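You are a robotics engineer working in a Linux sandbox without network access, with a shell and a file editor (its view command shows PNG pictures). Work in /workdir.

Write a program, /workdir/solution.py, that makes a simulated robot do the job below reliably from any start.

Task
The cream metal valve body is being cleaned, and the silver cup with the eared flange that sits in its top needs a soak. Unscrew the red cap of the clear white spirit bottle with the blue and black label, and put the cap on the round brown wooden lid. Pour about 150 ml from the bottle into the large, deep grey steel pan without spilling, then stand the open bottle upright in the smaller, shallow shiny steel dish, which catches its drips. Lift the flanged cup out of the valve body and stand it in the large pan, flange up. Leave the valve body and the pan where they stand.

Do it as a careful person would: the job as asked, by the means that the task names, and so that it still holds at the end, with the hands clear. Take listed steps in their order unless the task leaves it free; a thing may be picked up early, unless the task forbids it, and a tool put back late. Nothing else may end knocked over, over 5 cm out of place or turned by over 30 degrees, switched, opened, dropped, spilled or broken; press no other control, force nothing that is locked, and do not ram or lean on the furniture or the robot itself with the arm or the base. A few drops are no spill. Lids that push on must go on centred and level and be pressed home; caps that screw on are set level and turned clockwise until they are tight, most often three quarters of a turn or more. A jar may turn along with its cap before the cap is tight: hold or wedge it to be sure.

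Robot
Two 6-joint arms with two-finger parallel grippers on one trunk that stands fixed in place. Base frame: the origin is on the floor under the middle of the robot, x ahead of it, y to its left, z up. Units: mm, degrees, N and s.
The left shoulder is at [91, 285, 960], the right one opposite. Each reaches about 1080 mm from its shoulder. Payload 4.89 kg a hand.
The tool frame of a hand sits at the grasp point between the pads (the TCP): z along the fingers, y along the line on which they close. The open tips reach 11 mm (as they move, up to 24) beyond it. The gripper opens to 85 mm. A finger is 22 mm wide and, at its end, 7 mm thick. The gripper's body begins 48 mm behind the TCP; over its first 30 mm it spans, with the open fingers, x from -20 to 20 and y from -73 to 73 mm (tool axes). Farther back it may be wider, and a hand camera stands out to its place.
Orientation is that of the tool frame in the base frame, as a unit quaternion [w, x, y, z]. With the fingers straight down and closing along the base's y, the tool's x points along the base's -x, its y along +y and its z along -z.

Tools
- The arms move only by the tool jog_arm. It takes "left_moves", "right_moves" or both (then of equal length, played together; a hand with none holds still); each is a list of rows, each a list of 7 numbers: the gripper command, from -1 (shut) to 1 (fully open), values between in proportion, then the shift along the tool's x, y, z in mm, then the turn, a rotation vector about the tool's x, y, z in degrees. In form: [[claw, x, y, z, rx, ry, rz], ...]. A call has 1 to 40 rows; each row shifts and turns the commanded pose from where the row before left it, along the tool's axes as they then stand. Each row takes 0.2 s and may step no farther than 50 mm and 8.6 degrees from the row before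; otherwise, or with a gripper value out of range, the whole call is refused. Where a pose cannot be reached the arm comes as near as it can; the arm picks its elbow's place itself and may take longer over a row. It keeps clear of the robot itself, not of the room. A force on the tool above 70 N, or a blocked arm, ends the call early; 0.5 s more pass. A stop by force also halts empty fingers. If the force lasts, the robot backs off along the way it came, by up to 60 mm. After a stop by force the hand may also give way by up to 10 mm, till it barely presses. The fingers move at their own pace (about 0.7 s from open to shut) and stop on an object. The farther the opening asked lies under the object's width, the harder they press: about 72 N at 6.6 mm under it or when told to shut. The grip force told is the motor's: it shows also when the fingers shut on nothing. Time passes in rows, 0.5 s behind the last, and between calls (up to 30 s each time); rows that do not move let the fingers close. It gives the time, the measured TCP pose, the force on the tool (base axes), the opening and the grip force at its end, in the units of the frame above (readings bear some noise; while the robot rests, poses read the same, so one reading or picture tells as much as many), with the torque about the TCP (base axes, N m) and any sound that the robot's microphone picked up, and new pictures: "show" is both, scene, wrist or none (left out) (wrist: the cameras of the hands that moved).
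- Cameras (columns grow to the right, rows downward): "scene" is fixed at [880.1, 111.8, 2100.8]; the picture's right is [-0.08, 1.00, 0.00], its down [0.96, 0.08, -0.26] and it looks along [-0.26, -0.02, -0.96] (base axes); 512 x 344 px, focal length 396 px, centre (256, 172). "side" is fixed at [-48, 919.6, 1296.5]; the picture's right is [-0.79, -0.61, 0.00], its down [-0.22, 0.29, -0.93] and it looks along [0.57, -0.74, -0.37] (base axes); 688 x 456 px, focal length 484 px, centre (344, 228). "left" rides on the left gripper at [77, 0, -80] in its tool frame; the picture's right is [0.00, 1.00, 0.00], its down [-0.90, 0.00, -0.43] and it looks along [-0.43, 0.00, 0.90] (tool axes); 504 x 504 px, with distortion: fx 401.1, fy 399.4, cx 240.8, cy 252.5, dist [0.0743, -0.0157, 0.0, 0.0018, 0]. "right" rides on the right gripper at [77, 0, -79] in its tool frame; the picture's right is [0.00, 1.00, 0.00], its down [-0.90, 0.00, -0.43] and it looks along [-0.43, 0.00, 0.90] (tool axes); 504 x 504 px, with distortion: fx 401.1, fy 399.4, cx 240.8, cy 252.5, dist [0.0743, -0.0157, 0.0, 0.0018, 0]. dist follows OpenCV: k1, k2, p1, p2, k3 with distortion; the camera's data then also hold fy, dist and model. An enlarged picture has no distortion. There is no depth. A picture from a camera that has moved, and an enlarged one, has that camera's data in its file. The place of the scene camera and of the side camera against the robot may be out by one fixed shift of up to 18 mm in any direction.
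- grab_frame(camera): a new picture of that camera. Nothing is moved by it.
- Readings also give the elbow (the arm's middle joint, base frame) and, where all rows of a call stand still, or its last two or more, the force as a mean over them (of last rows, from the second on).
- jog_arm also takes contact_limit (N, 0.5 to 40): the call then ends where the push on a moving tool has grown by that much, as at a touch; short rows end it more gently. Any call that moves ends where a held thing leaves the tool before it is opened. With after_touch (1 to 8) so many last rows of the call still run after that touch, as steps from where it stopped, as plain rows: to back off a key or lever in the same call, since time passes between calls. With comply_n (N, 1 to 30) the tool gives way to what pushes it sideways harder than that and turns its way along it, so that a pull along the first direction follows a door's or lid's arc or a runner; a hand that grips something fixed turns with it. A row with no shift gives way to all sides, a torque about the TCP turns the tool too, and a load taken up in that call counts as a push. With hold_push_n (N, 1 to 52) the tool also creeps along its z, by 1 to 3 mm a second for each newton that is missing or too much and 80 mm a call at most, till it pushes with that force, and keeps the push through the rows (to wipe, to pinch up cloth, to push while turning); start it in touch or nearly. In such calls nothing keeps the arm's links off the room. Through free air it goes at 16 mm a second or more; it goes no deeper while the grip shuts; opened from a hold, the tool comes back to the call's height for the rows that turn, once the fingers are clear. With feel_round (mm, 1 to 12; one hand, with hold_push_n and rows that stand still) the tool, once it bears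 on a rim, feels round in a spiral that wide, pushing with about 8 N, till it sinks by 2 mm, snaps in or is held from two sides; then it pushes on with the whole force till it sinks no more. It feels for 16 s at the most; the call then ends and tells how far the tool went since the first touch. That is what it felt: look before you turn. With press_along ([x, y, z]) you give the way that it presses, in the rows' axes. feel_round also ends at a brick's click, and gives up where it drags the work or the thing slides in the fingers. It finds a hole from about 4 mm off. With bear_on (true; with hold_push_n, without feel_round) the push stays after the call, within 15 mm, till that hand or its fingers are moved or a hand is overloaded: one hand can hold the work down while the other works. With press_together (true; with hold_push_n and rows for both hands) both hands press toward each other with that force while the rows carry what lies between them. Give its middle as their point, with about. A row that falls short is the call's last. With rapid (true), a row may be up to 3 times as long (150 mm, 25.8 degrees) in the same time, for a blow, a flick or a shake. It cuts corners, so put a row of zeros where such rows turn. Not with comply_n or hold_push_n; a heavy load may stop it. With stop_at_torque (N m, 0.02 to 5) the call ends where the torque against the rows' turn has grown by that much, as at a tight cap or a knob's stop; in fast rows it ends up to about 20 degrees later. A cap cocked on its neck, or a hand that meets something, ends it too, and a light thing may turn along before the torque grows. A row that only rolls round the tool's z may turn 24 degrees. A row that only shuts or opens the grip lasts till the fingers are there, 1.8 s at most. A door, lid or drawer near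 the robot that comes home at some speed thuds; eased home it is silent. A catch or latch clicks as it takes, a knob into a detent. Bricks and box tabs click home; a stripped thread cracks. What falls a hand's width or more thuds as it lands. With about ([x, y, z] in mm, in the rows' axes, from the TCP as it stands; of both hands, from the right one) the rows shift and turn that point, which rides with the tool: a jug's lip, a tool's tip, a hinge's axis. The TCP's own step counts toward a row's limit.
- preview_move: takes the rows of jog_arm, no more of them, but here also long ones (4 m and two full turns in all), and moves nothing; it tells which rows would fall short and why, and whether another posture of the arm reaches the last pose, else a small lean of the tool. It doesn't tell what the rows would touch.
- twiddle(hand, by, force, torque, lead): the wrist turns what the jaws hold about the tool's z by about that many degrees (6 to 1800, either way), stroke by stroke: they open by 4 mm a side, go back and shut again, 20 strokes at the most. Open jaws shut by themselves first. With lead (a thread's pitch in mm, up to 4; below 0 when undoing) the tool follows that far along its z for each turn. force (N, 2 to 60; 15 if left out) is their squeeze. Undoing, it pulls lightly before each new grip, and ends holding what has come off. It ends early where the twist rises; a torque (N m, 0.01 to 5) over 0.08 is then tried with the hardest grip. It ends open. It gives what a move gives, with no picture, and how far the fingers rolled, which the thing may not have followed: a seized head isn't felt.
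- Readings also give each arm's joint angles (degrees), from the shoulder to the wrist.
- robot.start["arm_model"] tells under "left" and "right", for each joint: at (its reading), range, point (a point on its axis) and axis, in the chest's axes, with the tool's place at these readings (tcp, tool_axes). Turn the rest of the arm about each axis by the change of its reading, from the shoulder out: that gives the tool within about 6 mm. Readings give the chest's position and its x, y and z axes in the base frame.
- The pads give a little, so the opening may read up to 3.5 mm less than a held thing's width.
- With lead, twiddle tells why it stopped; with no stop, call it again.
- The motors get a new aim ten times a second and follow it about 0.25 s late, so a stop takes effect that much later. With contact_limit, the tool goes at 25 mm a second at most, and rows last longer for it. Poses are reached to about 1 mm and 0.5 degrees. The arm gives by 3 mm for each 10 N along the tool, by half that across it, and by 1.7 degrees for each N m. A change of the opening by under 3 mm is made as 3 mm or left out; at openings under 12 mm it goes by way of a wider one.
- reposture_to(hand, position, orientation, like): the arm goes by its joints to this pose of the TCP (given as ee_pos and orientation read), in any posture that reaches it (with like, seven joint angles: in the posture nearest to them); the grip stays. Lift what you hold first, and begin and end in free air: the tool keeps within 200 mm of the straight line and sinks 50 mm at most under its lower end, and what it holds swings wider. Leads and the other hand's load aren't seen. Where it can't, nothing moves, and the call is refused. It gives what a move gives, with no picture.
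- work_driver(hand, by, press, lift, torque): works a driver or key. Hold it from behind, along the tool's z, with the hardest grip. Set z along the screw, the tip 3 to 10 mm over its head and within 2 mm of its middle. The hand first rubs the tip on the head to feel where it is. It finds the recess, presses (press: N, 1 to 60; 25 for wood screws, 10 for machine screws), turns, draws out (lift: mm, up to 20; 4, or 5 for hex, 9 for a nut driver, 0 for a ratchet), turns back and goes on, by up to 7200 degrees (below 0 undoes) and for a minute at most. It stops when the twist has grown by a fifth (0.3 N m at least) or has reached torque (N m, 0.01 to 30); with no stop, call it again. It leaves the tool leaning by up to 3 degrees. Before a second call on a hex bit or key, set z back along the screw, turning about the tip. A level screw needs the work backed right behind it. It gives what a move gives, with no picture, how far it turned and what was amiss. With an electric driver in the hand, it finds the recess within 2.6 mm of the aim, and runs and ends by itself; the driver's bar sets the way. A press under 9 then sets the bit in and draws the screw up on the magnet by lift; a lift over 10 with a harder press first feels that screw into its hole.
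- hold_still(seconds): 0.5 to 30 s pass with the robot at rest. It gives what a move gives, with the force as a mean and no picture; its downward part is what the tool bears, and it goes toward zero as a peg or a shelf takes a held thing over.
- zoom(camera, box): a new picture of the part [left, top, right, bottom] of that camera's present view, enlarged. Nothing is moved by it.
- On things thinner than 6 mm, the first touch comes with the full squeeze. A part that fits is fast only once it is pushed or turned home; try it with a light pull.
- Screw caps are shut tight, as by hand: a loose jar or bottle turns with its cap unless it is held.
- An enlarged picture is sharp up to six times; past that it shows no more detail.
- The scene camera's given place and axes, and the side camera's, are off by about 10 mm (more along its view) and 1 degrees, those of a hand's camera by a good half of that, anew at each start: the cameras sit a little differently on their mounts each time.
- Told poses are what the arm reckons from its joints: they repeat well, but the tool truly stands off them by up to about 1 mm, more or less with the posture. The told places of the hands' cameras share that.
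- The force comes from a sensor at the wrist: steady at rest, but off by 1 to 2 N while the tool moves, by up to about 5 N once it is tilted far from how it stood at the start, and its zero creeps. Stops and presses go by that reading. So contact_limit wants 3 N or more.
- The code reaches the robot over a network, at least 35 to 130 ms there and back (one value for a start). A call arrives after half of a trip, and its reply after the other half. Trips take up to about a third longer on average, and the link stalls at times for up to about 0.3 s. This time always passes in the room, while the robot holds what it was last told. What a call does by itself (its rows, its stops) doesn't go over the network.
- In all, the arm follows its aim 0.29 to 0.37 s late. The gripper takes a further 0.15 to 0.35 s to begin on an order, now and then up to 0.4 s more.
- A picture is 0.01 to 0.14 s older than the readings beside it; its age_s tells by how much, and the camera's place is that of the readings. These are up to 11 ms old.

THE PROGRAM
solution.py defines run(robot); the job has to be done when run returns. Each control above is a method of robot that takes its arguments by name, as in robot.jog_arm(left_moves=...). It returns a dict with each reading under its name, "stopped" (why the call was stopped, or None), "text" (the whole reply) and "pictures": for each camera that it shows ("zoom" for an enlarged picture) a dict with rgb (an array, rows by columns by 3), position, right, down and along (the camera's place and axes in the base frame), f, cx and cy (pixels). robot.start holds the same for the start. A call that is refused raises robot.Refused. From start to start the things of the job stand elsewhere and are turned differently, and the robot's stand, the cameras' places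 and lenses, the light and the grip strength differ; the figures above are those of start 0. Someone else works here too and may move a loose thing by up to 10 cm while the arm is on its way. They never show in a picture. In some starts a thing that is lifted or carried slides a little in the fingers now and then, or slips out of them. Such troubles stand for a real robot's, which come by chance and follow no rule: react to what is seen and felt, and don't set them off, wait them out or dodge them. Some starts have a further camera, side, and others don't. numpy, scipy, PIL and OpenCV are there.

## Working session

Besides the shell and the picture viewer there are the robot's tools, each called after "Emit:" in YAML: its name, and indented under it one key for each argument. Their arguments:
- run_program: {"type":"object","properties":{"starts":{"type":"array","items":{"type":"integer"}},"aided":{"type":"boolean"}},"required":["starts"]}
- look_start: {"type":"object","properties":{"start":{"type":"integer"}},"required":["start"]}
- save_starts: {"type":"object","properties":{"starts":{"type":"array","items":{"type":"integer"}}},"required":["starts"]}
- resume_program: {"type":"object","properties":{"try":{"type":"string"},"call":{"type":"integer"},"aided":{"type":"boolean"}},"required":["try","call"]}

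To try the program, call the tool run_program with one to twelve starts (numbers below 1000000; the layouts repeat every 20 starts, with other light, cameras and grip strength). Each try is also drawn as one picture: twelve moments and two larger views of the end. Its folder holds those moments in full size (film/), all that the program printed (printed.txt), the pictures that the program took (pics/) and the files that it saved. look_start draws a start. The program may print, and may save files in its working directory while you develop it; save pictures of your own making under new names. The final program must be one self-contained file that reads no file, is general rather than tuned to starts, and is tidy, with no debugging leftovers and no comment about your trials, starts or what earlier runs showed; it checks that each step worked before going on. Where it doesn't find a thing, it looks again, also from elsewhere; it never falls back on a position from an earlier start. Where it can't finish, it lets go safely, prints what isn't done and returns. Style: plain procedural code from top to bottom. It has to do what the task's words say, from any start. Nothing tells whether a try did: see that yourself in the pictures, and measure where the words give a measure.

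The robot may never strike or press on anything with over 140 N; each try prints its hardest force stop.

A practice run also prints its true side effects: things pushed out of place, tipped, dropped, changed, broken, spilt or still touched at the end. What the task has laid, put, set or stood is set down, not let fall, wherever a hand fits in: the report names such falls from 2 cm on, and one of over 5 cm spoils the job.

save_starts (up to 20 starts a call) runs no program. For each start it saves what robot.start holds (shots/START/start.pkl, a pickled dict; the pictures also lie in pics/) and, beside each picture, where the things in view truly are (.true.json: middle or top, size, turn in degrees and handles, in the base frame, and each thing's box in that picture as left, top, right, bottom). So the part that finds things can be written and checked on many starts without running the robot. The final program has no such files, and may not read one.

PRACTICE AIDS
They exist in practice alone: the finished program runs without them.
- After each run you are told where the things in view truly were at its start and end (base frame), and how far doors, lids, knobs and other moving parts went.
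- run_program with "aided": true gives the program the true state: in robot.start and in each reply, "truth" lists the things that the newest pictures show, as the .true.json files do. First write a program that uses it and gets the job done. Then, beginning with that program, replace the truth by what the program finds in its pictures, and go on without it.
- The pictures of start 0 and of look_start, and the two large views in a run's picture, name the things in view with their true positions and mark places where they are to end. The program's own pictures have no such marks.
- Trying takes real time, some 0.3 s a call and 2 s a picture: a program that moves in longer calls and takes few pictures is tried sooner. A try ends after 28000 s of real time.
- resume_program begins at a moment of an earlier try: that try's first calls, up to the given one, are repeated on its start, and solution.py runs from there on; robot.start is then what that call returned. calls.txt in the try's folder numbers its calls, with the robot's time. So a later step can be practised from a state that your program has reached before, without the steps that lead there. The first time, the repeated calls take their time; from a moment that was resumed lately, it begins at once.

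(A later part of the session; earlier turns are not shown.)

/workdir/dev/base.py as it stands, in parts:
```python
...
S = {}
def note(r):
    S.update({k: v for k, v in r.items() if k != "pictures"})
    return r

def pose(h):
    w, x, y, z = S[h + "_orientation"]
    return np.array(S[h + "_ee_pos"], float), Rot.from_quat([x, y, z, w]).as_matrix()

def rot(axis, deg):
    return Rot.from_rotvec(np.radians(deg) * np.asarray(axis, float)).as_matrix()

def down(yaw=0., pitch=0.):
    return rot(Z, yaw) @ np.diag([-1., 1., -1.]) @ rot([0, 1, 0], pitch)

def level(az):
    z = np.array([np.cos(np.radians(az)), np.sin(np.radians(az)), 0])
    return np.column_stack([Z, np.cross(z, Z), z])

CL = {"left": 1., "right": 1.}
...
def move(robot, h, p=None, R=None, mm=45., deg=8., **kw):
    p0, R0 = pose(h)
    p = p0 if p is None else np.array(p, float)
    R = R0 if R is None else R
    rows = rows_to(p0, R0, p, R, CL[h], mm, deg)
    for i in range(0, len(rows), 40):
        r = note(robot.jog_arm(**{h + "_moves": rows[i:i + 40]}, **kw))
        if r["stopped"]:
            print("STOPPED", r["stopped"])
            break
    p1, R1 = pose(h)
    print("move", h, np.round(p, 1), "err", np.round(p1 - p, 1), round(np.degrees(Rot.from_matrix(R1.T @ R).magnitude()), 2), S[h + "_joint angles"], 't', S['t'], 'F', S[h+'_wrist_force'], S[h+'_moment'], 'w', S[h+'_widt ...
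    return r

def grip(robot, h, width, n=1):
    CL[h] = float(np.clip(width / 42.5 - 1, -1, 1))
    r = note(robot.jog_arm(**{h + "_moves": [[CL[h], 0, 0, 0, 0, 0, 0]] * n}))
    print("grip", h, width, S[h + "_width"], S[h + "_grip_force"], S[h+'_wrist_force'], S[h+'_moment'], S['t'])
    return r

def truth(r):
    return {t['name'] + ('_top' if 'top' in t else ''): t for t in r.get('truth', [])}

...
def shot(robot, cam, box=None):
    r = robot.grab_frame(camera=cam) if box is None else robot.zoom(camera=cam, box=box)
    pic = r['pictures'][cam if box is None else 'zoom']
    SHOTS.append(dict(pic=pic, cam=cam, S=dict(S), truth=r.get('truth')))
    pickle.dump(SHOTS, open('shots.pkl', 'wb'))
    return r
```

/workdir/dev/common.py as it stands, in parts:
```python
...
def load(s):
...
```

Emit:
run_program:
  starts: [0]
  aided: true

```text
start 0: the program ran to its end; ended at 59 s after 18 calls; force stops 0; side effects: none; picture: runs/002_start0/film.png
truly, at the start (base frame, mm): white spirit bottle middle [517.0, 187.0, 921.0], turned -17.0 degrees; wooden lid middle [500.0, -120.0, 819.0], turned -90.0 degrees; wash pan middle [548.0, 577.0, 838.0], turned 79.0 degrees; parts dish top [571.0, -406.0, 814.0], turned 163.0 degrees; flanged cup middle [911.0, 135.0, 905.0], turned -82.0 degrees; wash pan top [548.0, 577.0, 804.0], turned 79.0 degrees; lid middle [517.0, 187.0, 1035.0], turned -17.0 degrees
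truly, at the end (base frame, mm): white spirit bottle middle [517.0, 187.0, 921.0], turned -17.0 degrees; wooden lid middle [500.0, -120.0, 819.0], turned -90.0 degrees; wash pan middle [548.0, 577.0, 838.0], turned 79.0 degrees; parts dish top [571.0, -406.0, 814.0], turned 163.0 degrees; flanged cup middle [911.0, 135.0, 905.0], turned -82.0 degrees; wash pan top [548.0, 577.0, 804.0], turned 79.0 degrees; lid middle [517.0, 187.0, 1035.0], turned -17.0 degrees; oily cotton waste middle [839.0, 473.0, 819.0]; sanding block middle [732.0, 205.0, 813.0], turned -28.0 degrees; valve body middle [911.0, 135.0, 841.0], turned -70.0 degrees
 85.1
right_grip_force: 0.2
right_joint angles: [32.9, -1.7, 0.0, 81.7, 80.1, 90.0, 32.9]
right_elbow: [46.1, -421.0, 1384.8]
chest position: [0.1, -0.1, 959.9]
chest axes: [[1.0, 0.0, 0.0], [0.0, 1.0, 0.0], [0.0, 0.0, 1.0]]
t: 17.9
left_ee_pos: [811.5, 334.5, 1199.5]
left_orientation: [-0.002, -0.001, 1.0, -0.002]
left_wrist_force: [-0.2, -0.4, -0.5]
left_mean force: [-0.23, -0.33, -0.24]
left_moment: [0.05, -0.04, -0.01]
left_width: 85.1
left_grip_force: 0.0
left_joint angles: [-3.8, 43.8, 0.0, 19.7, 63.3, 89.9, -3.7]
left_elbow: [353.9, 431.9, 1267.1]
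right_ee_pos: [384.8, -50.0, 1210.3]
right_orientation: [0.0, 0.0, 1.0, 0.0]
right_wrist_force: [0.0, 0.2, 0.1]
right_mean force: [-0.11, 0.12, -0.07]
right_moment: [0.02, 0.01, -0.02]
right_width: 85.1
right_grip_force: 0.0
right_joint angles: [32.9, -1.7, 0.0, 81.7, 80.1, 90.0, 32.9]
right_elbow: [46.1, -421.0, 1384.8]
chest position: [0.1, -0.1, 959.9]
chest axes: [[1.0, 0.0, 0.0], [0.0, 1.0, 0.0], [0.0, 0.0, 1.0]]
t: 28.5
left_ee_pos: [811.5, 334.5, 1199.5]
left_orientation: [-0.002, -0.001, 1.0, -0.002]
left_wrist_force: [-0.1, 0.0, -0.6]
left_mean force: [-0.25, -0.34, -0.27]
left_moment: [-0.01, -0.04, -0.01]
left_width: 85.1
left_grip_force: 0.2
left_joint angles: [-3.8, 43.8, 0.0, 19.7, 63.3, 89.9, -3.7]
left_elbow: [353.9, 431.9, 1267.1]
right_ee_pos: [384.8, -50.0, 1210.2]
right_orientation: [0.0, 0.0, 1.0, 0.0]
right_wrist_force: [-0.2, 0.0, -0.2]
right_mean force: [-0.11, 0.14, -0.12]
right_moment: [0.04, -0.02, -0.01]
right_width: 85.1
right_grip_force: 0.1
right_joint angles: [32.9, -1.7, 0.0, 81.7, 80.1, 90.0, 32.9]
right_elbow: [46.1, -421.0, 1384.8]
chest position: [0.1, -0.1, 959.9]
chest axes: [[1.0, 0.0, 0.0], [0.0, 1.0, 0.0], [0.0, 0.0, 1.0]]
t: 59.1
left_ee_pos: [811.5, 334.5, 1199.5]
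left_orientation: [-0.002, -0.001, 1.0, -0.002]
left_wrist_force: [0.0, -0.1, -0.1]
left_mean force: [-0.15, -0.37, -0.31]
left_moment: [0.0, -0.01, -0.01]
left_width: 85.1
left_grip_force: 0.1
left_joint angles: [-3.8, 43.8, 0.0, 19.7, 63.3, 89.9, -3.7]
left_elbow: [353.9, 431.9, 1267.1]
right_ee_pos: [384.8, -50.0, 1210.3]
right_orientation: [0.0, 0.0, 1.0, 0.0]
right_wrist_force: [-0.1, 0.2, -0.4]
right_mean force: [-0.1, 0.18, -0.23]
right_moment: [0.02, 0.0, -0.01]
right_width: 85.1
right_grip_force: 0.0
right_joint angles: [32.9, -1.7, 0.0, 81.7, 80.1, 90.0, 32.9]
right_elbow: [46.1, -421.0, 1384.8]
chest position: [0.1, -0.1, 959.9]
chest axes: [[1.0, 0.0, 0.0], [0.0, 1.0, 0.0], [0.0, 0.0, 1.0]]
```

```bash
cd /workdir/runs/002_start0; ls . pics; cat calls.txt | cut -c1-150; grep -E "^move|^\[|mean|^t:|STOP|zoom|enlarg" printed.txt | cut -c1-330; cat > /workdir/dev/mont.py <<'E'
import sys
from PIL import Image
def mont(files,out,cols=3,w=504):
    ims=[Image.open(f).convert('RGB') if isinstance(f,str) else Image.fromarray(f) for f in files]
    ims=[i.resize((w,int(i.height*w/i.width)),Image.LANCZOS) for i in ims]
    h=max(i.height for i in ims)
    M=Image.new('RGB',(w*min(cols,len(ims)),h*((len(ims)+cols-1)//cols)))
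    for k,i in enumerate(ims): M.paste(i,(w*(k%cols),h*(k//cols)))
    M.save(out)
if __name__=='__main__':
    mont(sys.argv[3:],'/tmp/m.png',int(sys.argv[1]),int(sys.argv[2]))
E
python3 /workdir/dev/mont.py 4 420 $(ls pics/*.png | grep -v 000_)
```

```text
.:
calls.txt
film
film.png
pics
printed.txt
shots.pkl
solution.py

pics:
000_left.json
000_left.png
000_right.json
000_right.png
000_scene.json
000_scene.png
000_side.json
000_side.png
002_left.json
002_left.png
005_left.json
005_left.png
007_left.json
007_left.png
008_zoom.json
008_zoom.png
010_left.json
010_left.png
012_left.json
012_left.png
015_zoom.json
015_zoom.png
016_zoom.json
016_zoom.png
1 3.6 s jog_arm
2 3.8 s grab_frame
3 5.8 s jog_arm
4 6.0 s grab_frame
5 6.9 s jog_arm
6 7.0 s grab_frame
7 7.2 s zoom
8 8.8 s jog_arm
9 8.9 s grab_frame
10 10.1 s jog_arm
11 10.2 s grab_frame
12 12.2 s jog_arm
13 12.4 s zoom
14 12.6 s zoom
15 14.2 s hold_still
16 17.9 s hold_still
17 28.5 s hold_still
18 59.1 s hold_still
[{'name': 'white spirit bottle', 'centre': [517.0, 187.0, 921.0], 'size': [76.0, 76.0, 243.0], 'yaw': -17.0, 'tilt': 0, 'foot_top_z': [800.0, 1043.0]}, {'name': 'wooden lid', 'centre': [500.0, -120.0, 819.0], 'size': [130.0, 130.0, 38.0], 'yaw': -90.0, 'tilt': 0, 'foot_top_z': [800.0, 838.0]}, {'name': 'wash pan', 'centre': [548
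move left [ 811.  135. 1150.] err [0.4 0.6 1.2] 0.0 [11.1, 55.7, 0.0, 4.7, 60.4, 90.0, 11.1] t 3.6 F [0.3, -0.3, 0.0] [0.03, 0.02, -0.01] w 85.1
t: 3.6
['stopped', 'text', 't', 'left_ee_pos', 'left_orientation', 'left_wrist_force', 'left_moment', 'left_width', 'left_grip_force', 'left_joint angles', 'left_elbow', 'right_ee_pos', 'right_orientation', 'right_wrist_force', 'right_moment', 'right_width', 'right_grip_force', 'right_joint angles', 'right_elbow', "left joints allow a 
move left [ 891.  135. 1040.] err [-48.6  -0.4  62.9] 0.36 [10.8, 61.4, 0.0, 1.1, 62.8, 90.0, 10.7] t 5.8 F [0.1, -0.5, 0.3] [0.04, 0.01, 0.0] w 85.1
move left [ 971.  135. 1060.] err [-1.278e+02  1.000e-01  4.260e+01] 25.34 [10.7, 61.4, 0.0, 1.1, 62.9, 90.0, 10.7] t 6.9 F [0.3, -0.4, 0.0] [0.03, 0.05, 0.0] w 85.1
move left [ 891.  135. 1040.] err [-34.9   0.5  40.8] 54.82 [10.5, 63.2, 0.0, 1.1, 64.8, 89.8, -14.7] t 8.8 F [0.2, -0.1, 0.2] [0.0, 0.02, 0.0] w 85.1
move left [ 891.  235. 1020.] err [-35.2 -97.4  60.5] 66.18 [10.5, 62.6, 0.0, 2.4, 65.4, 90.2, -15.8] t 10.1 F [0.0, -0.6, -0.4] [0.07, 0.0, 0.0] w 85.1
move left [ 811.  335. 1200.] err [ 0.5  0.  -0.4] 0.43 [-3.9, 43.7, 0.0, 19.9, 63.5, 89.7, -3.7] t 12.2 F [-0.4, -0.6, -0.3] [0.06, -0.07, -0.01] w 85.1
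t: 14.2
left_mean force: [-0.3, -0.34, -0.26]
right_mean force: [-0.13, 0.1, -0.08]
t: 17.9
left_mean force: [-0.23, -0.33, -0.24]
right_mean force: [-0.11, 0.12, -0.07]
t: 28.5
left_mean force: [-0.25, -0.34, -0.27]
right_mean force: [-0.11, 0.14, -0.12]
t: 59.1
left_mean force: [-0.15, -0.37, -0.31]
right_mean force: [-0.1, 0.18, -0.23]
```

View /tmp/m.png

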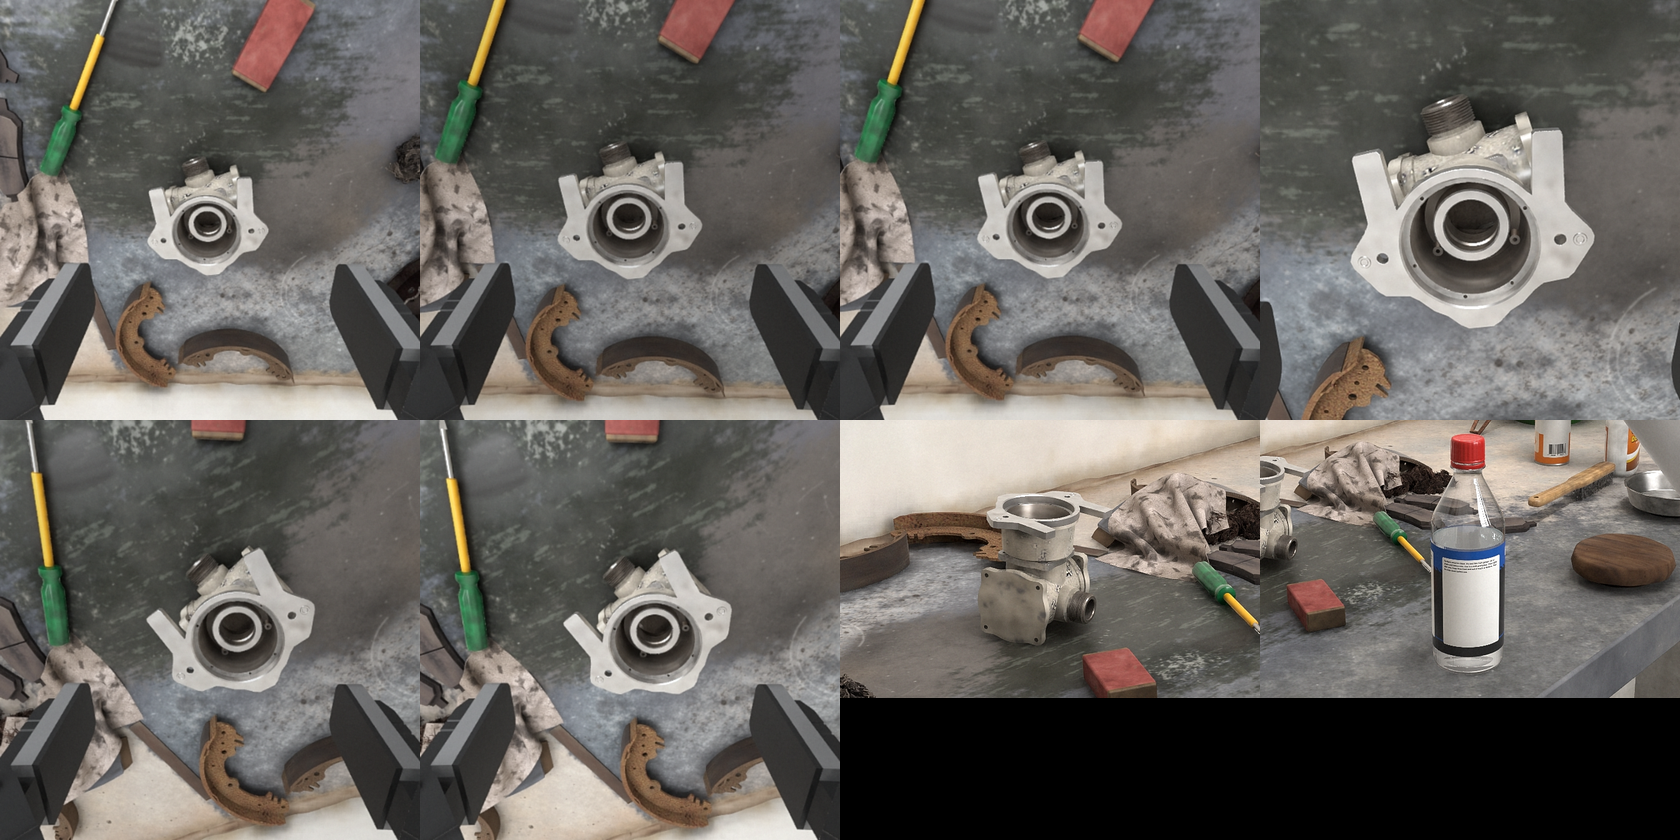

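```bash
cd /workdir/runs/002_start0; grep -E "joints allow" printed.txt | cut -c1-1500 | head -3; python3 /workdir/dev/mont.py 2 688 pics/015_zoom.png pics/016_zoom.png; cat pics/008_zoom.json pics/015_zoom.json
```

```text
left joints allow a turn about the tool's z of: [180.0, -160.0]
['stopped', 'text', 't', 'left_ee_pos', 'left_orientation', 'left_wrist_force', 'left_moment', 'left_width', 'left_grip_force', 'left_joint angles', 'left_elbow', 'right_ee_pos', 'right_orientation', 'right_wrist_force', 'right_moment', 'right_width', 'right_grip_force', 'right_joint angles', 'right_elbow', "left joints allow a turn about the tool's z of", 'chest position', 'chest axes', 'truth', 'pictures']
{"position": [764.6, 134.4, 1182.5], "right": [-0.0012, 1.0, -0.0018], "down": [0.8991, 0.0019, 0.4378], "along": [0.4378, -0.0011, -0.8991], "f": 677.9, "cx": 237.2, "cy": 256.0, "age_s": 0.031}{"position": [-48.0, 919.6, 1296.5], "right": [-0.7941, -0.6078, 0.0], "down": [-0.223, 0.2914, -0.9303], "along": [0.5654, -0.7387, -0.3669], "f": 2006.3, "cx": 795.9, "cy": 323.3, "age_s": 0.055}
```

View /tmp/m.png

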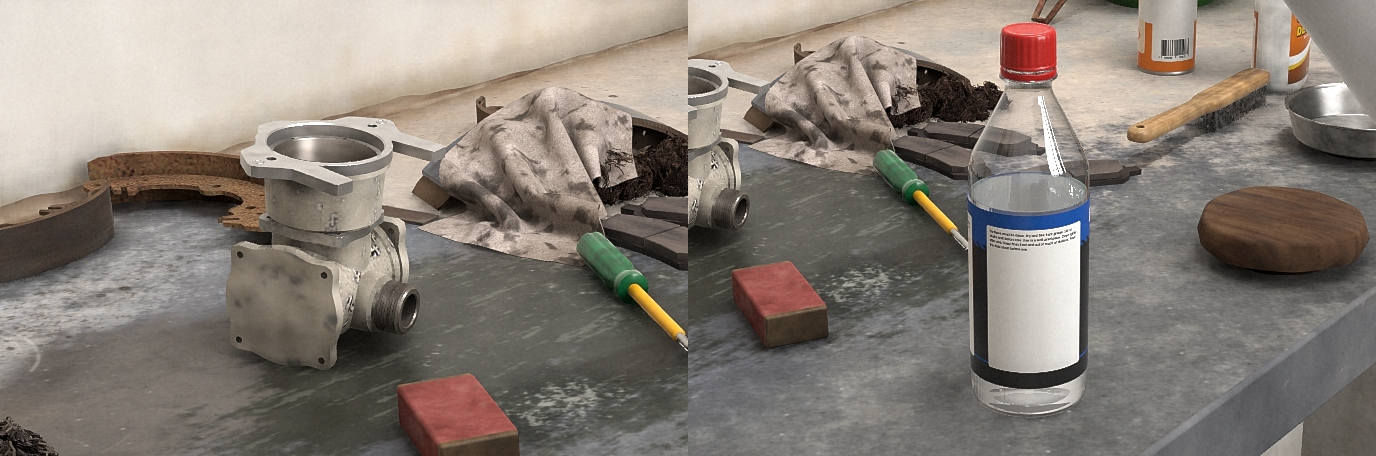

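```bash
cd /workdir; cat >> dev/base.py <<'E'

def ik(h, p, R, flip=False):
    M = np.diag([1., 1. if h == "left" else -1., 1.])
    p, R = M @ p, M @ R @ M
    base = np.array([60., 420., 960.])
    w = p - 242 * R[:, 2] - base
    r = np.hypot(w[0], w[1])
    if r < 140: return None
    psi = np.arctan2(w[1], w[0]) + np.arcsin(134 / r)
    u = np.array([np.cos(psi), np.sin(psi), 0]); v = np.cross(Z, u)
    j6 = np.arccos(np.clip(-R[:, 2] @ v, -1, 1)) * (-1 if flip else 1)
    d = np.cross(-v, R[:, 2]) / np.sin(j6)
    w1 = w + 134 * v - 100 * d
    L = np.linalg.norm(w1)
    c = (L * L - 425 ** 2 - 392 ** 2) / (2 * 425 * 392)
    if abs(c) > 1: return None
    j4 = np.arccos(c)
    j2 = np.arctan2(w1 @ u, w1[2]) - np.arctan2(392 * np.sin(j4), 425 + 392 * c)
    j5 = j2 + j4 - np.arctan2(-d[2], d @ u)
    j7 = np.arctan2(R[:, 2] @ np.cross(d, R[:, 0]), -d @ R[:, 0])
    q = np.degrees([-psi, j2, 0, j4, j5, j6, j7])
    q[4] = (q[4] + 76) % 360 - 76
    return q

def repost(robot, h, p, R, flip):
    x, y, z, w = Rot.from_matrix(R).as_quat()
    q = ik(h, np.array(p, float), R, flip)
    r = note(robot.reposture_to(hand=h, position=[float(a) for a in p], orientation=[w, x, y, z], like=[float(a) for a in q]))
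    print('repost', h, np.round(q), S[h + '_joint angles'], S[h + '_ee_pos'], r['stopped'], S['t'])

def weigh(robot, h, s=2):
    r = note(robot.hold_still(seconds=s))
    f = np.array(r[h + '_mean force'])
    print('weigh', h, f, r[h + '_moment'], 't', r['t'], 'w', r[h+'_width'])
    return f

def follow(robot, h, poses, **kw):
    for i in range(0, len(poses), 40):
        p0, R0 = pose(h)
        rows = []
        for p, R in poses[i:i + 40]:
            rows.append([CL[h], *map(float, R0.T @ (p - p0)), *map(float, Rot.from_matrix(R0.T @ R).as_rotvec(degrees=True))])
            p0, R0 = p, R
        r = note(robot.jog_arm(**{h + "_moves": rows}, **kw))
        if r['stopped']: print('STOPPED', r['stopped'])
    return r

def aim(target, cam, yaw):
    """tool pose that puts the camera at cam, looking at target"""
    a = np.array(target, float) - cam; a /= np.linalg.norm(a)
    rt = rot(Z, yaw) @ np.array([0, 1., 0]); rt -= a * (rt @ a); rt /= np.linalg.norm(rt)
    C = np.column_stack([rt, np.cross(a, rt), a])
    Ct = np.array([[0, 1, 0], [-.9017, 0, -.4324], [-.4324, 0, .9017]]).T
    R = Rot.from_matrix(C @ Ct.T).as_matrix()
    return np.array(cam) - R @ np.array([77, 0, -80.]), R
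E
cd dev; python3 -c "
from base import *
print(ik('left',np.array([490.3,380.5,1199.4]),down()), ik('right',np.array([384.8,-49.9,1210.3]),down()), ik('left',np.array([811.5,334.5,1199.5]),down()))
for az in (-60,-40,-20,0,20): print(az, ik('left',np.array([517,187,915.]),level(az),True), ik('left',np.array([517,187,915.])-100*level(az)[:,2],level(az),True))
"
cd ..; cat dev/base.py > solution.py; cat >> solution.py <<'E'

def run(robot):
    note(robot.start)
    T = truth(robot.start)
    b = np.array(T['white spirit bottle']['centre'])
    lid = np.array(T['wooden lid']['centre'])
    pan = np.array(T['wash pan']['centre'])
    move(robot, 'right', [450, -250, 1250], down())
    R = level(-10)
    g = np.array([b[0], b[1], 915.])
    repost(robot, 'left', g - 90 * R[:, 2] + 230 * Z, R, True)
    move(robot, 'left', g - 90 * R[:, 2], R)
    shot(robot, 'left')
    move(robot, 'left', g, R, mm=15)
    weigh(robot, 'left')
    shot(robot, 'left')
    for w in (78, 75, 72, 69):
        grip(robot, 'left', w, 2)
    shot(robot, 'left'); shot(robot, 'side')
    move(robot, 'right', [b[0], b[1], 1150], down(60))
    shot(robot, 'right')
    grip(robot, 'right', 50)
    move(robot, 'right', [b[0], b[1], 1080], down(60))
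    shot(robot, 'right')
    move(robot, 'right', [b[0], b[1], 1048], down(60), contact_limit=8)
    shot(robot, 'right'); shot(robot, 'side', [230, 100, 450, 300])
    r = note(robot.twiddle(hand='right', by=-1080, force=30, torque=2.5, lead=-3))
    print(r['text'])
    shot(robot, 'right'); shot(robot, 'side', [230, 100, 450, 300])
E
```

```text
[-12.82081932 -10.30876888   0.          91.02183249  80.71306361
  90.         -12.82081932] [32.93872873 -1.66118796  0.         81.74896056 80.0877726  90.
 32.93872873] [-3.71402262 43.56262552  0.         20.1615126  63.72413812 90.
 -3.71402262]
-60 [-19.4559537   17.96255429   0.         135.04073234  63.00328663
 -10.5440463    0.        ] [-39.68319083  56.30649683   0.         137.44184524 283.74834206
  -9.68319083 180.        ]
-40 [-12.40815934  12.622764     0.         143.9654409   66.5882049
 -37.59184066   0.        ] [-39.41816621   1.65964804   0.         158.97489478  70.63454283
 -10.58183379   0.        ]
-20 [  3.96398569  11.77967488   0.         145.29958695  67.07926183
 -73.96398569   0.        ] [ -8.10908087  -1.62632105   0.         162.26398837  70.63766732
 -61.89091913   0.        ]
0 [  22.29816348   16.0739237     0.          138.28091598   64.35483968
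 -112.29816348    0.        ] [  32.6856847    10.20779312    0.          147.72084504   67.92863816
 -122.6856847     0.        ]
20 [  33.90576558   22.92146788    0.          126.20141224   59.12288012
 -143.90576558    0.        ] [  47.89987492   21.54117033    0.          128.70338213   60.24455246
 -157.89987492    0.        ]
```

Emit:
run_program:
  starts: [0]
  aided: true

```text
start 0: the program ran to its end; ended at 55 s after 24 calls; force stops 0; side effects: spirit is still touched; spirit/cap is still touched; picture: runs/003_start0/film.png
truly, at the start (base frame, mm): white spirit bottle middle [517.0, 187.0, 921.0], turned -17.0 degrees; wooden lid middle [500.0, -120.0, 819.0], turned -90.0 degrees; wash pan middle [548.0, 577.0, 838.0], turned 79.0 degrees; parts dish top [571.0, -406.0, 814.0], turned 163.0 degrees; flanged cup middle [911.0, 135.0, 905.0], turned -82.0 degrees; wash pan top [548.0, 577.0, 804.0], turned 79.0 degrees; lid middle [517.0, 187.0, 1035.0], turned -17.0 degrees
truly, at the end (base frame, mm): white spirit bottle middle [517.0, 187.0, 922.0], turned -17.0 degrees; wooden lid middle [500.0, -120.0, 819.0], turned -90.0 degrees; wash pan middle [548.0, 577.0, 838.0], turned 79.0 degrees; parts dish top [571.0, -406.0, 814.0], turned 163.0 degrees; flanged cup middle [911.0, 135.0, 905.0], turned -82.0 degrees; wash pan top [548.0, 577.0, 804.0], turned 79.0 degrees; lid middle [517.0, 187.0, 1043.0], turned -67.0 degrees; sanding block middle [732.0, 205.0, 813.0], turned -28.0 degrees; screwdriver middle [781.0, -16.0, 810.0], turned 150.0 degrees; valve body middle [911.0, 135.0, 841.0], turned -70.0 degrees; brake pad middle [738.0, -155.0, 806.0], turned -120.0 degrees; oily cotton waste middle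 [839.0, 473.0, 819.0]
truly, parts that move: degreaser spray trigger turns from 0 (shut) to 20 (open) degrees: -0 at the start, -0 to -0 on the way, -0 at the end
move right [ 450. -250. 1250.] err [-0.7 -0.5  0. ] 0.34 [4.9, -9.9, 0.0, 83.1, 73.3, 89.7, 4.9] t 1.7 F [-0.4, 0.5, 0.0] [-0.06, -0.05, 0.0] w 85.1
repost left [ 16. -30.   0. 132.  12. -96.   0.] [15.4, -29.9, 0.0, 132.3, 12.5, -95.3, 0.0] [428.0, 202.7, 1144.8] None 6.3
move left [428.4 202.6 915. ] err [-0.8 -0.2  0.3] 0.28 [15.9, 5.2, 0.0, 154.8, 70.1, -96.0, 0.0] t 8.2 F [-1.2, -1.6, -0.4] [-0.06, -0.04, 0.3] w 85.1
move left [517. 187. 915.] err [ 1.5 -0.4  0. ] 0.32 [13.3, 13.5, 0.0, 142.6, 66.3, -92.9, 0.0] t 10.5 F [-0.8, -1.9, -0.1] [-0.07, 0.01, 0.36] w 85.1
weigh left [-1.03 -1.87  0.38] [-0.06, 0.04, 0.33] t 13.1 w 85.1
grip left 78 78.3 0.1 [-1.0, -2.0, 0.2] [-0.06, 0.04, 0.37] 14.8
grip left 75 75.2 0.1 [-0.9, -1.8, 0.3] [-0.06, 0.06, 0.34] 16.6
grip left 72 73.3 6.1 [-1.1, -1.2, 0.7] [-0.06, 0.08, 0.32] 18.3
grip left 69 71.5 18.1 [-0.6, -1.5, 0.5] [0.0, 0.07, 0.3] 20.4
move right [ 517.  187. 1150.] err [ 1.  -0.1  0.8] 0.28 [42.8, 39.6, 0.0, 34.9, 74.4, 89.9, -17.0] t 24.6 F [-0.1, -0.1, -0.3] [0.03, -0.02, -0.02] w 85.1
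grip right 50 50.4 0.1 [0.1, 0.1, -0.1] [0.01, 0.02, 0.0] 27.1
move right [ 517.  187. 1080.] err [-1.2 -0.1  0.6] 0.2 [42.9, 37.0, 0.0, 49.6, 86.6, 89.9, -17.4] t 28.3 F [0.2, 0.4, 0.1] [-0.02, 0.03, 0.0] w 50.4
move right [ 517.  187. 1048.] err [0.6 0.3 0.1] 0.2 [42.8, 37.1, 0.0, 54.2, 91.4, 89.9, -17.4] t 30.5 F [0.2, 1.3, 0.2] [-0.14, 0.06, 0.0] w 50.4
t: 54.5
left_ee_pos: [517.8, 187.0, 915.5]
left_orientation: [0.063, 0.703, -0.063, 0.706]
left_wrist_force: [0.1, -2.2, -0.3]
left_moment: [-0.11, -0.19, 0.22]
left_width: 71.5
left_grip_force: 18.8
left_joint angles: [13.4, 13.5, 0.0, 142.7, 66.5, -93.1, 0.0]
left_elbow: [154.9, 390.1, 1373.0]
right_ee_pos: [517.1, 186.5, 1056.3]
right_orientation: [-0.003, 0.996, 0.088, 0.0]
right_wrist_force: [0.3, 0.5, -0.3]
right_moment: [-0.04, 0.05, -0.02]
right_width: 34.1
right_grip_force: 69.5
right_joint angles: [42.8, 36.8, 0.0, 53.5, 90.5, 89.8, -147.3]
right_elbow: [242.0, -242.1, 1299.9]
chest position: [0.1, -0.1, 959.9]
chest axes: [[1.0, 0.0, 0.0], [0.0, 1.0, 0.0], [0.0, 0.0, 1.0]]
fingers rolled: -310.0
strokes: 3
stopped: it has come off its thread and is still held
```

```bash
cd /workdir/runs/003_start0; python3 /workdir/dev/mont.py 5 340 $(ls pics/*.png | grep -v 000_)
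```

```text
(no output)
```

View /tmp/m.png

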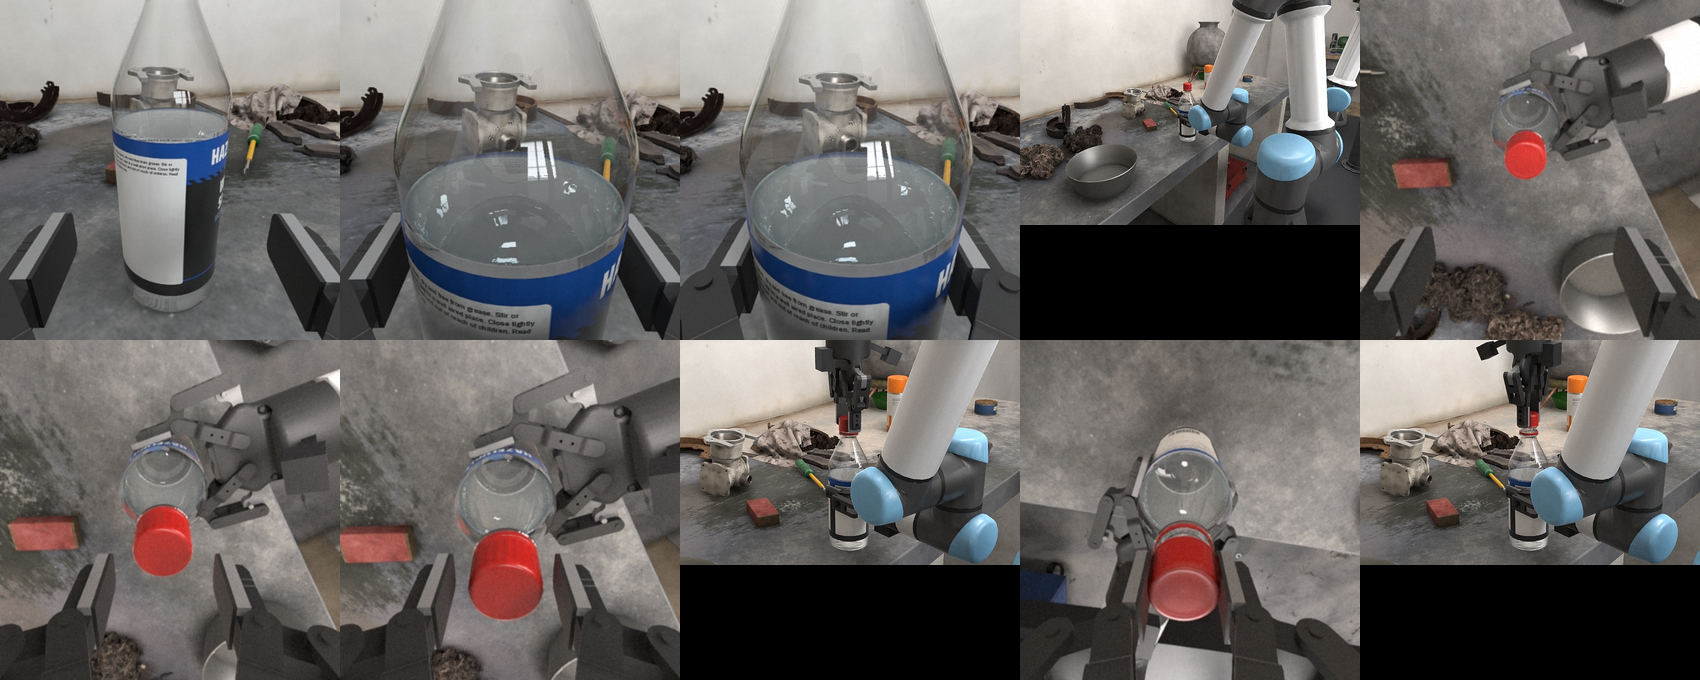

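```bash
cd /workdir; tail -4 runs/003_start0/calls.txt; sed -i 's/^    print("move", h/    if V: print("move", h/; s/^S = {}/S = {}; V = True/' dev/base.py; cat >> dev/base.py <<'E'

LOG = []
def wlog(robot, tag, s=2):
    r = note(robot.hold_still(seconds=s))
    LOG.append(dict(tag=tag, s=s, **{k: v for k, v in r.items() if k not in ('pictures', 'text')}))
    pickle.dump(LOG, open('log.pkl', 'wb'))
    return np.array(r['left_mean force'])
E
cat dev/base.py > solution.py; cat >> solution.py <<'E'

def run(robot):
    global V
    note(robot.start)
    CL['right'] = -1; CL['left'] = 69 / 42.5 - 1
    b = np.array([517, 187, 921.]); lid = np.array([500, -120, 819.]); pan = np.array([548, 577, 838.])
    p, R = pose('right')
    move(robot, 'right', p + 60 * Z, mm=15)
    move(robot, 'right', [lid[0], lid[1], 1100], down(0))
    move(robot, 'right', [lid[0], lid[1], 875], down(0))
    shot(robot, 'right')
    move(robot, 'right', [lid[0], lid[1], 850], down(0), mm=2, contact_limit=4)
    grip(robot, 'right', 60)
    V = False
    move(robot, 'right', [lid[0], lid[1], 1100], down(0))
    p, R = aim([548, 500, 920], np.array([680, 150, 1250.]), 80)
    move(robot, 'right', p, R)
    grip(robot, 'left', 85)
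    wlog(robot, 'zero', 3)
    for w in (69, 65, 61):
        grip(robot, 'left', w)
    p, R = pose('left')
    R = level(-10)
    move(robot, 'left', p + 20 * Z, R, mm=10)
    wlog(robot, 'full', 3)
    shot(robot, 'left')
    move(robot, 'left', p + 110 * Z, R, mm=20)
    wlog(robot, 'full', 3)
    side = rot(Z, 90) @ R[:, 2]
    def at(th):
        Rt = rot(-R[:, 2], th) @ R
        m = np.array([pan[0], pan[1], 935.])
        return m - 128 * side + Z * (128 * max(0, np.cos(np.radians(th))) * .7), Rt
    move(robot, 'left', *at(0), mm=15)
    cur = [0.]
    def tilt(th, step=4.):
        n = int(max(1, np.ceil(abs(th - cur[0]) / step)))
        follow(robot, 'left', [at(a) for a in np.linspace(cur[0], th, n + 1)[1:]])
        cur[0] = th
    for th in (0, 20, 40, 60, 70, 74, 76):
        tilt(th); wlog(robot, th, 2)
    shot(robot, 'left'); shot(robot, 'right')
    for th in (78, 79, 80, 81, 82, 83, 84, 85, 86):
        tilt(th, 1)
        for k in range(4):
            wlog(robot, th, 1)
            if k == 0: shot(robot, 'side', [60, 200, 360, 420])
        if th % 2 == 0: shot(robot, 'left')
    shot(robot, 'right')
    for th in (76, 70, 40, 0):
        tilt(th); wlog(robot, th, 2)
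    shot(robot, 'left'); shot(robot, 'right')
    for th in (76, 87, 88, 89, 90):
        tilt(th)
        for k in range(3): wlog(robot, th, 1)
    for th in (76, 70, 40, 0):
        tilt(th); wlog(robot, th, 2)
    shot(robot, 'left'); shot(robot, 'right')
    for k in range(40): wlog(robot, 'drift', 5)
E
```

```text
21 30.8 s zoom
22 54.5 s twiddle
23 54.7 s grab_frame
24 54.8 s zoom
```

Emit:
resume_program:
  try: "runs/003_start0"
  call: 22
  aided: true

```text
start 0: the program crashed; ended at 122 s after 24 calls; force stops 0; side effects: spirit/cap on the floor; spirit broken; spirit is still touched; picture: runs/004_start0/film.png
truly, at the start (base frame, mm): white spirit bottle middle [517.0, 187.0, 921.0], turned -17.0 degrees; wooden lid middle [500.0, -120.0, 819.0], turned -90.0 degrees; wash pan middle [548.0, 577.0, 838.0], turned 79.0 degrees; parts dish top [571.0, -406.0, 814.0], turned 163.0 degrees; flanged cup middle [911.0, 135.0, 905.0], turned -82.0 degrees; wash pan top [548.0, 577.0, 804.0], turned 79.0 degrees; lid middle [517.0, 187.0, 1035.0], turned -17.0 degrees
truly, at the end (base frame, mm): white spirit bottle middle [508.0, 316.0, 923.0], turned -24.0 degrees; wooden lid middle [500.0, -120.0, 819.0], turned -90.0 degrees; wash pan middle [548.0, 577.0, 838.0], turned 79.0 degrees; parts dish top [571.0, -406.0, 814.0], turned 163.0 degrees; flanged cup middle [911.0, 135.0, 905.0], turned -82.0 degrees; wash pan top [548.0, 577.0, 804.0], turned 79.0 degrees; sanding block middle [732.0, 205.0, 813.0], turned -28.0 degrees; oily cotton waste middle [839.0, 473.0, 819.0]
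truly, parts that move: degreaser spray trigger turns from 0 (shut) to 20 (open) degrees: -0 at the start, -0 to -0 on the way, -0 at the end
move right [ 517.2  186.7 1116.3] err [0.2 0.  0. ] 0.0 [42.8, 37.7, 0.0, 43.2, 81.0, 89.8, -147.4] t 56.1 F [-0.4, 0.3, -0.7] [-0.01, -0.05, -0.02] w 34.1
move right [ 500. -120. 1100.] err [ 13.6 261.1  14.1] 144.25 [40.3, 30.9, 0.0, 54.5, 85.4, 90.0, -175.4] t 57.6 F [0.1, 0.2, -0.1] [-0.03, 0.04, -0.01] w 34.1
move right [ 500. -120.  875.] err [ 13.6 261.1 237.9] 144.25 [40.3, 30.9, 0.0, 54.6, 85.5, 90.0, -175.3] t 58.6 F [-0.3, 0.2, 0.0] [-0.02, -0.03, 0.0] w 34.1
move right [ 500. -120.  850.] err [-126.4  283.1  164.9] 129.69 [54.6, 27.7, 0.0, 73.4, 95.1, 102.4, -175.4] t 92.3 F [1.0, -0.3, -0.5] [0.05, 0.13, 0.0] w 34.1
grip right 60 60.7 0.0 [1.1, -0.1, -0.6] [0.02, 0.15, -0.01] 93.7
grip left 85 85.1 0.1 [-1.2, -1.4, 0.1] [-0.04, 0.02, 0.29] 98.5
grip left 69 71.3 19.1 [-1.2, -1.4, -0.2] [-0.07, -0.03, 0.31] 104.2
grip left 65 67.5 22.0 [-0.7, -1.5, 0.0] [-0.08, -0.01, 0.35] 106.2
grip left 61 64.5 23.0 [-0.3, -1.3, -0.2] [-0.07, -0.15, 0.39] 108.3
STOPPED stopped in row 11 (left hand): the held thing left the tool; the commanded pose is now the measured one
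Traceback (most recent call last):
  File "solution.py", line 168, in run
    tilt(th); wlog(robot, th, 2)
    ~~~~^^^^
  File "solution.py", line 165, in tilt
    follow(robot, 'left', [at(a) for a in np.linspace(cur[0], th, n + 1)[1:]])
    ~~~~~~^^^^^^^^^^^^^^^^^^^^^^^^^^^^^^^^^^^^^^^^^^^^^^^^^^^^^^^^^^^^^^^^^^^^
  File "solution.py", line 109, in follow
    r = note(robot.jog_arm(**{h + "_moves": rows}, **kw))
             ~~~~~~~~~~~~~^^^^^^^^^^^^^^^^^^^^^^^^^^^^^^
Refused: row 1 steps farther than a row can; nothing moved
```

```bash
cd /workdir/runs/004_start0; python3 -c "
import pickle
for l in pickle.load(open('log.pkl','rb')): print(l['tag'], l['t'], l['left_mean force'], l['left_moment'], l['left_width'], l['left_grip_force'], l['left_ee_pos'], [(t['centre'],t['tilt']) for t in l['truth'] if 'spirit' in t['name']])
"; tail -12 calls.txt; python3 /workdir/dev/mont.py 1 1200 film.png
```

```text
zero 102.1 [-1.06, -1.43, 0.05] [-0.04, 0.04, 0.29] 85.1 0.1 [517.6, 187.1, 915.5] [([517.0, 187.0, 921.0], 0)]
full 113.1 [-0.97, -2.06, -4.74] [-0.05, 0.05, 0.34] 64.0 26.7 [517.2, 186.9, 935.2] [([518.0, 187.0, 941.0], 0)]
full 118.7 [-1.23, -0.07, -23.6] [-0.03, -0.16, 0.34] 64.0 26.1 [517.9, 187.9, 1022.5] [([519.0, 188.0, 1028.0], 0)]
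34 97.1 s jog_arm
35 98.5 s jog_arm
36 102.1 s hold_still
37 104.2 s jog_arm
38 106.2 s jog_arm
39 108.3 s jog_arm
40 109.4 s jog_arm
41 113.1 s hold_still
42 113.3 s grab_frame
43 115.0 s jog_arm
44 118.7 s hold_still
45 121.3 s jog_arm
```

View /tmp/m.png

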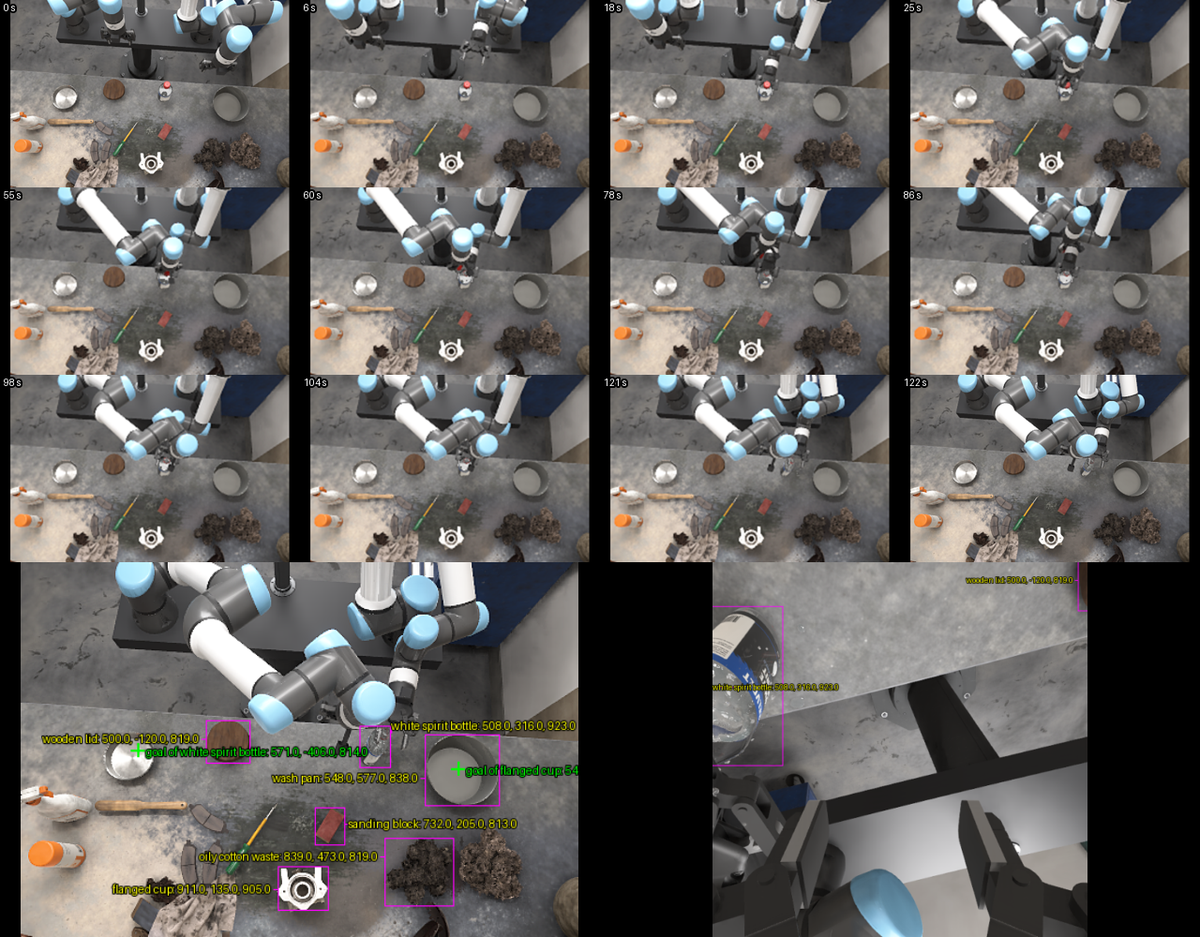

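```bash
cd /workdir; cat >> dev/base.py <<'E'

def fk(h, q):
    M = np.diag([1., 1. if h == "left" else -1., 1.])
    j1, j2, _, j4, j5, j6, j7 = np.radians(q)
    u = np.array([np.cos(j1), -np.sin(j1), 0]); v = np.cross(Z, u)
    base = np.array([60., 420., 960.])
    el = base + 425 * (np.sin(j2) * u + np.cos(j2) * Z)
    w1 = el + 392 * (np.sin(j2 + j4) * u + np.cos(j2 + j4) * Z)
    a = j2 + j4 - j5
    d = np.cos(a) * u - np.sin(a) * Z
    z = -v * np.cos(j6) + np.cross(v, d) * np.sin(j6)
    x = -d * np.cos(j7) + np.cross(z, d) * np.sin(j7)
    p = w1 - 134 * v + 100 * d + 242 * z
    return M @ p, M @ np.column_stack([x, np.cross(z, x), z]) @ M

def go(robot, h, p=None, R=None, mm=45., deg=8., **kw):
    p0, R0 = pose(h)
    p = p0 if p is None else np.array(p, float)
    R = R0 if R is None else R
    flip = S[h + '_joint angles'][5] < 0
    q0, q1 = ik(h, p0, R0, flip), ik(h, p, R, flip)
    assert q1 is not None and abs(q1[6]) < 174, (h, p, q1)
    ts = np.linspace(0, 1, 21)
    Rs = Rot.from_matrix([fk(h, q0 + t * (q1 - q0))[1] for t in ts])
    turn = 20 * np.degrees((Rs[:-1].inv() * Rs[1:]).magnitude()).max()
    n = int(max(1, np.ceil(np.linalg.norm(p - p0) / mm), np.ceil(turn / deg)))
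    r = follow(robot, h, [(p0 + t * (p - p0), fk(h, q0 + t * (q1 - q0))[1]) for t in np.linspace(0, 1, n + 1)[1:]], **kw)
    p1, R1 = pose(h)
    e = np.linalg.norm(p1 - p)
    if V or e > 5: print("go", h, np.round(p, 1), "err", np.round(p1 - p, 1), round(np.degrees(Rot.from_matrix(R1.T @ R).magnitude()), 2), S[h + "_joint angles"], 't', S['t'], 'F', S[h+'_wrist_force'], S[h+'_moment'], 'w', S[h+'_width'])
    assert e < 10 or kw
    return r
E
cat dev/base.py > solution.py; cat >> solution.py <<'E'

def run(robot):
    note(robot.start)
    CL['right'] = -1; CL['left'] = 69 / 42.5 - 1
    lid = np.array([500, -120, 819.])
    p, R = pose('right')
    go(robot, 'right', p + 60 * Z, mm=15)
    go(robot, 'right', [lid[0], lid[1], 1100], down(0))
    go(robot, 'right', [lid[0], lid[1], 875], down(0))
    shot(robot, 'right')
    go(robot, 'right', [lid[0], lid[1], 850], down(0), mm=2, contact_limit=4)
    grip(robot, 'right', 60)
    go(robot, 'right', [lid[0], lid[1], 1200], down(0))
    p, R = aim([548, 500, 920], np.array([640, 60, 1250.]), 90)
    go(robot, 'right', p, R)
    grip(robot, 'left', 85)
    for w in (72, 69, 72, 68, 72, 67, 72, 66, 72, 65, 72):
        grip(robot, 'left', w)
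E
```

```text
(no output)
```

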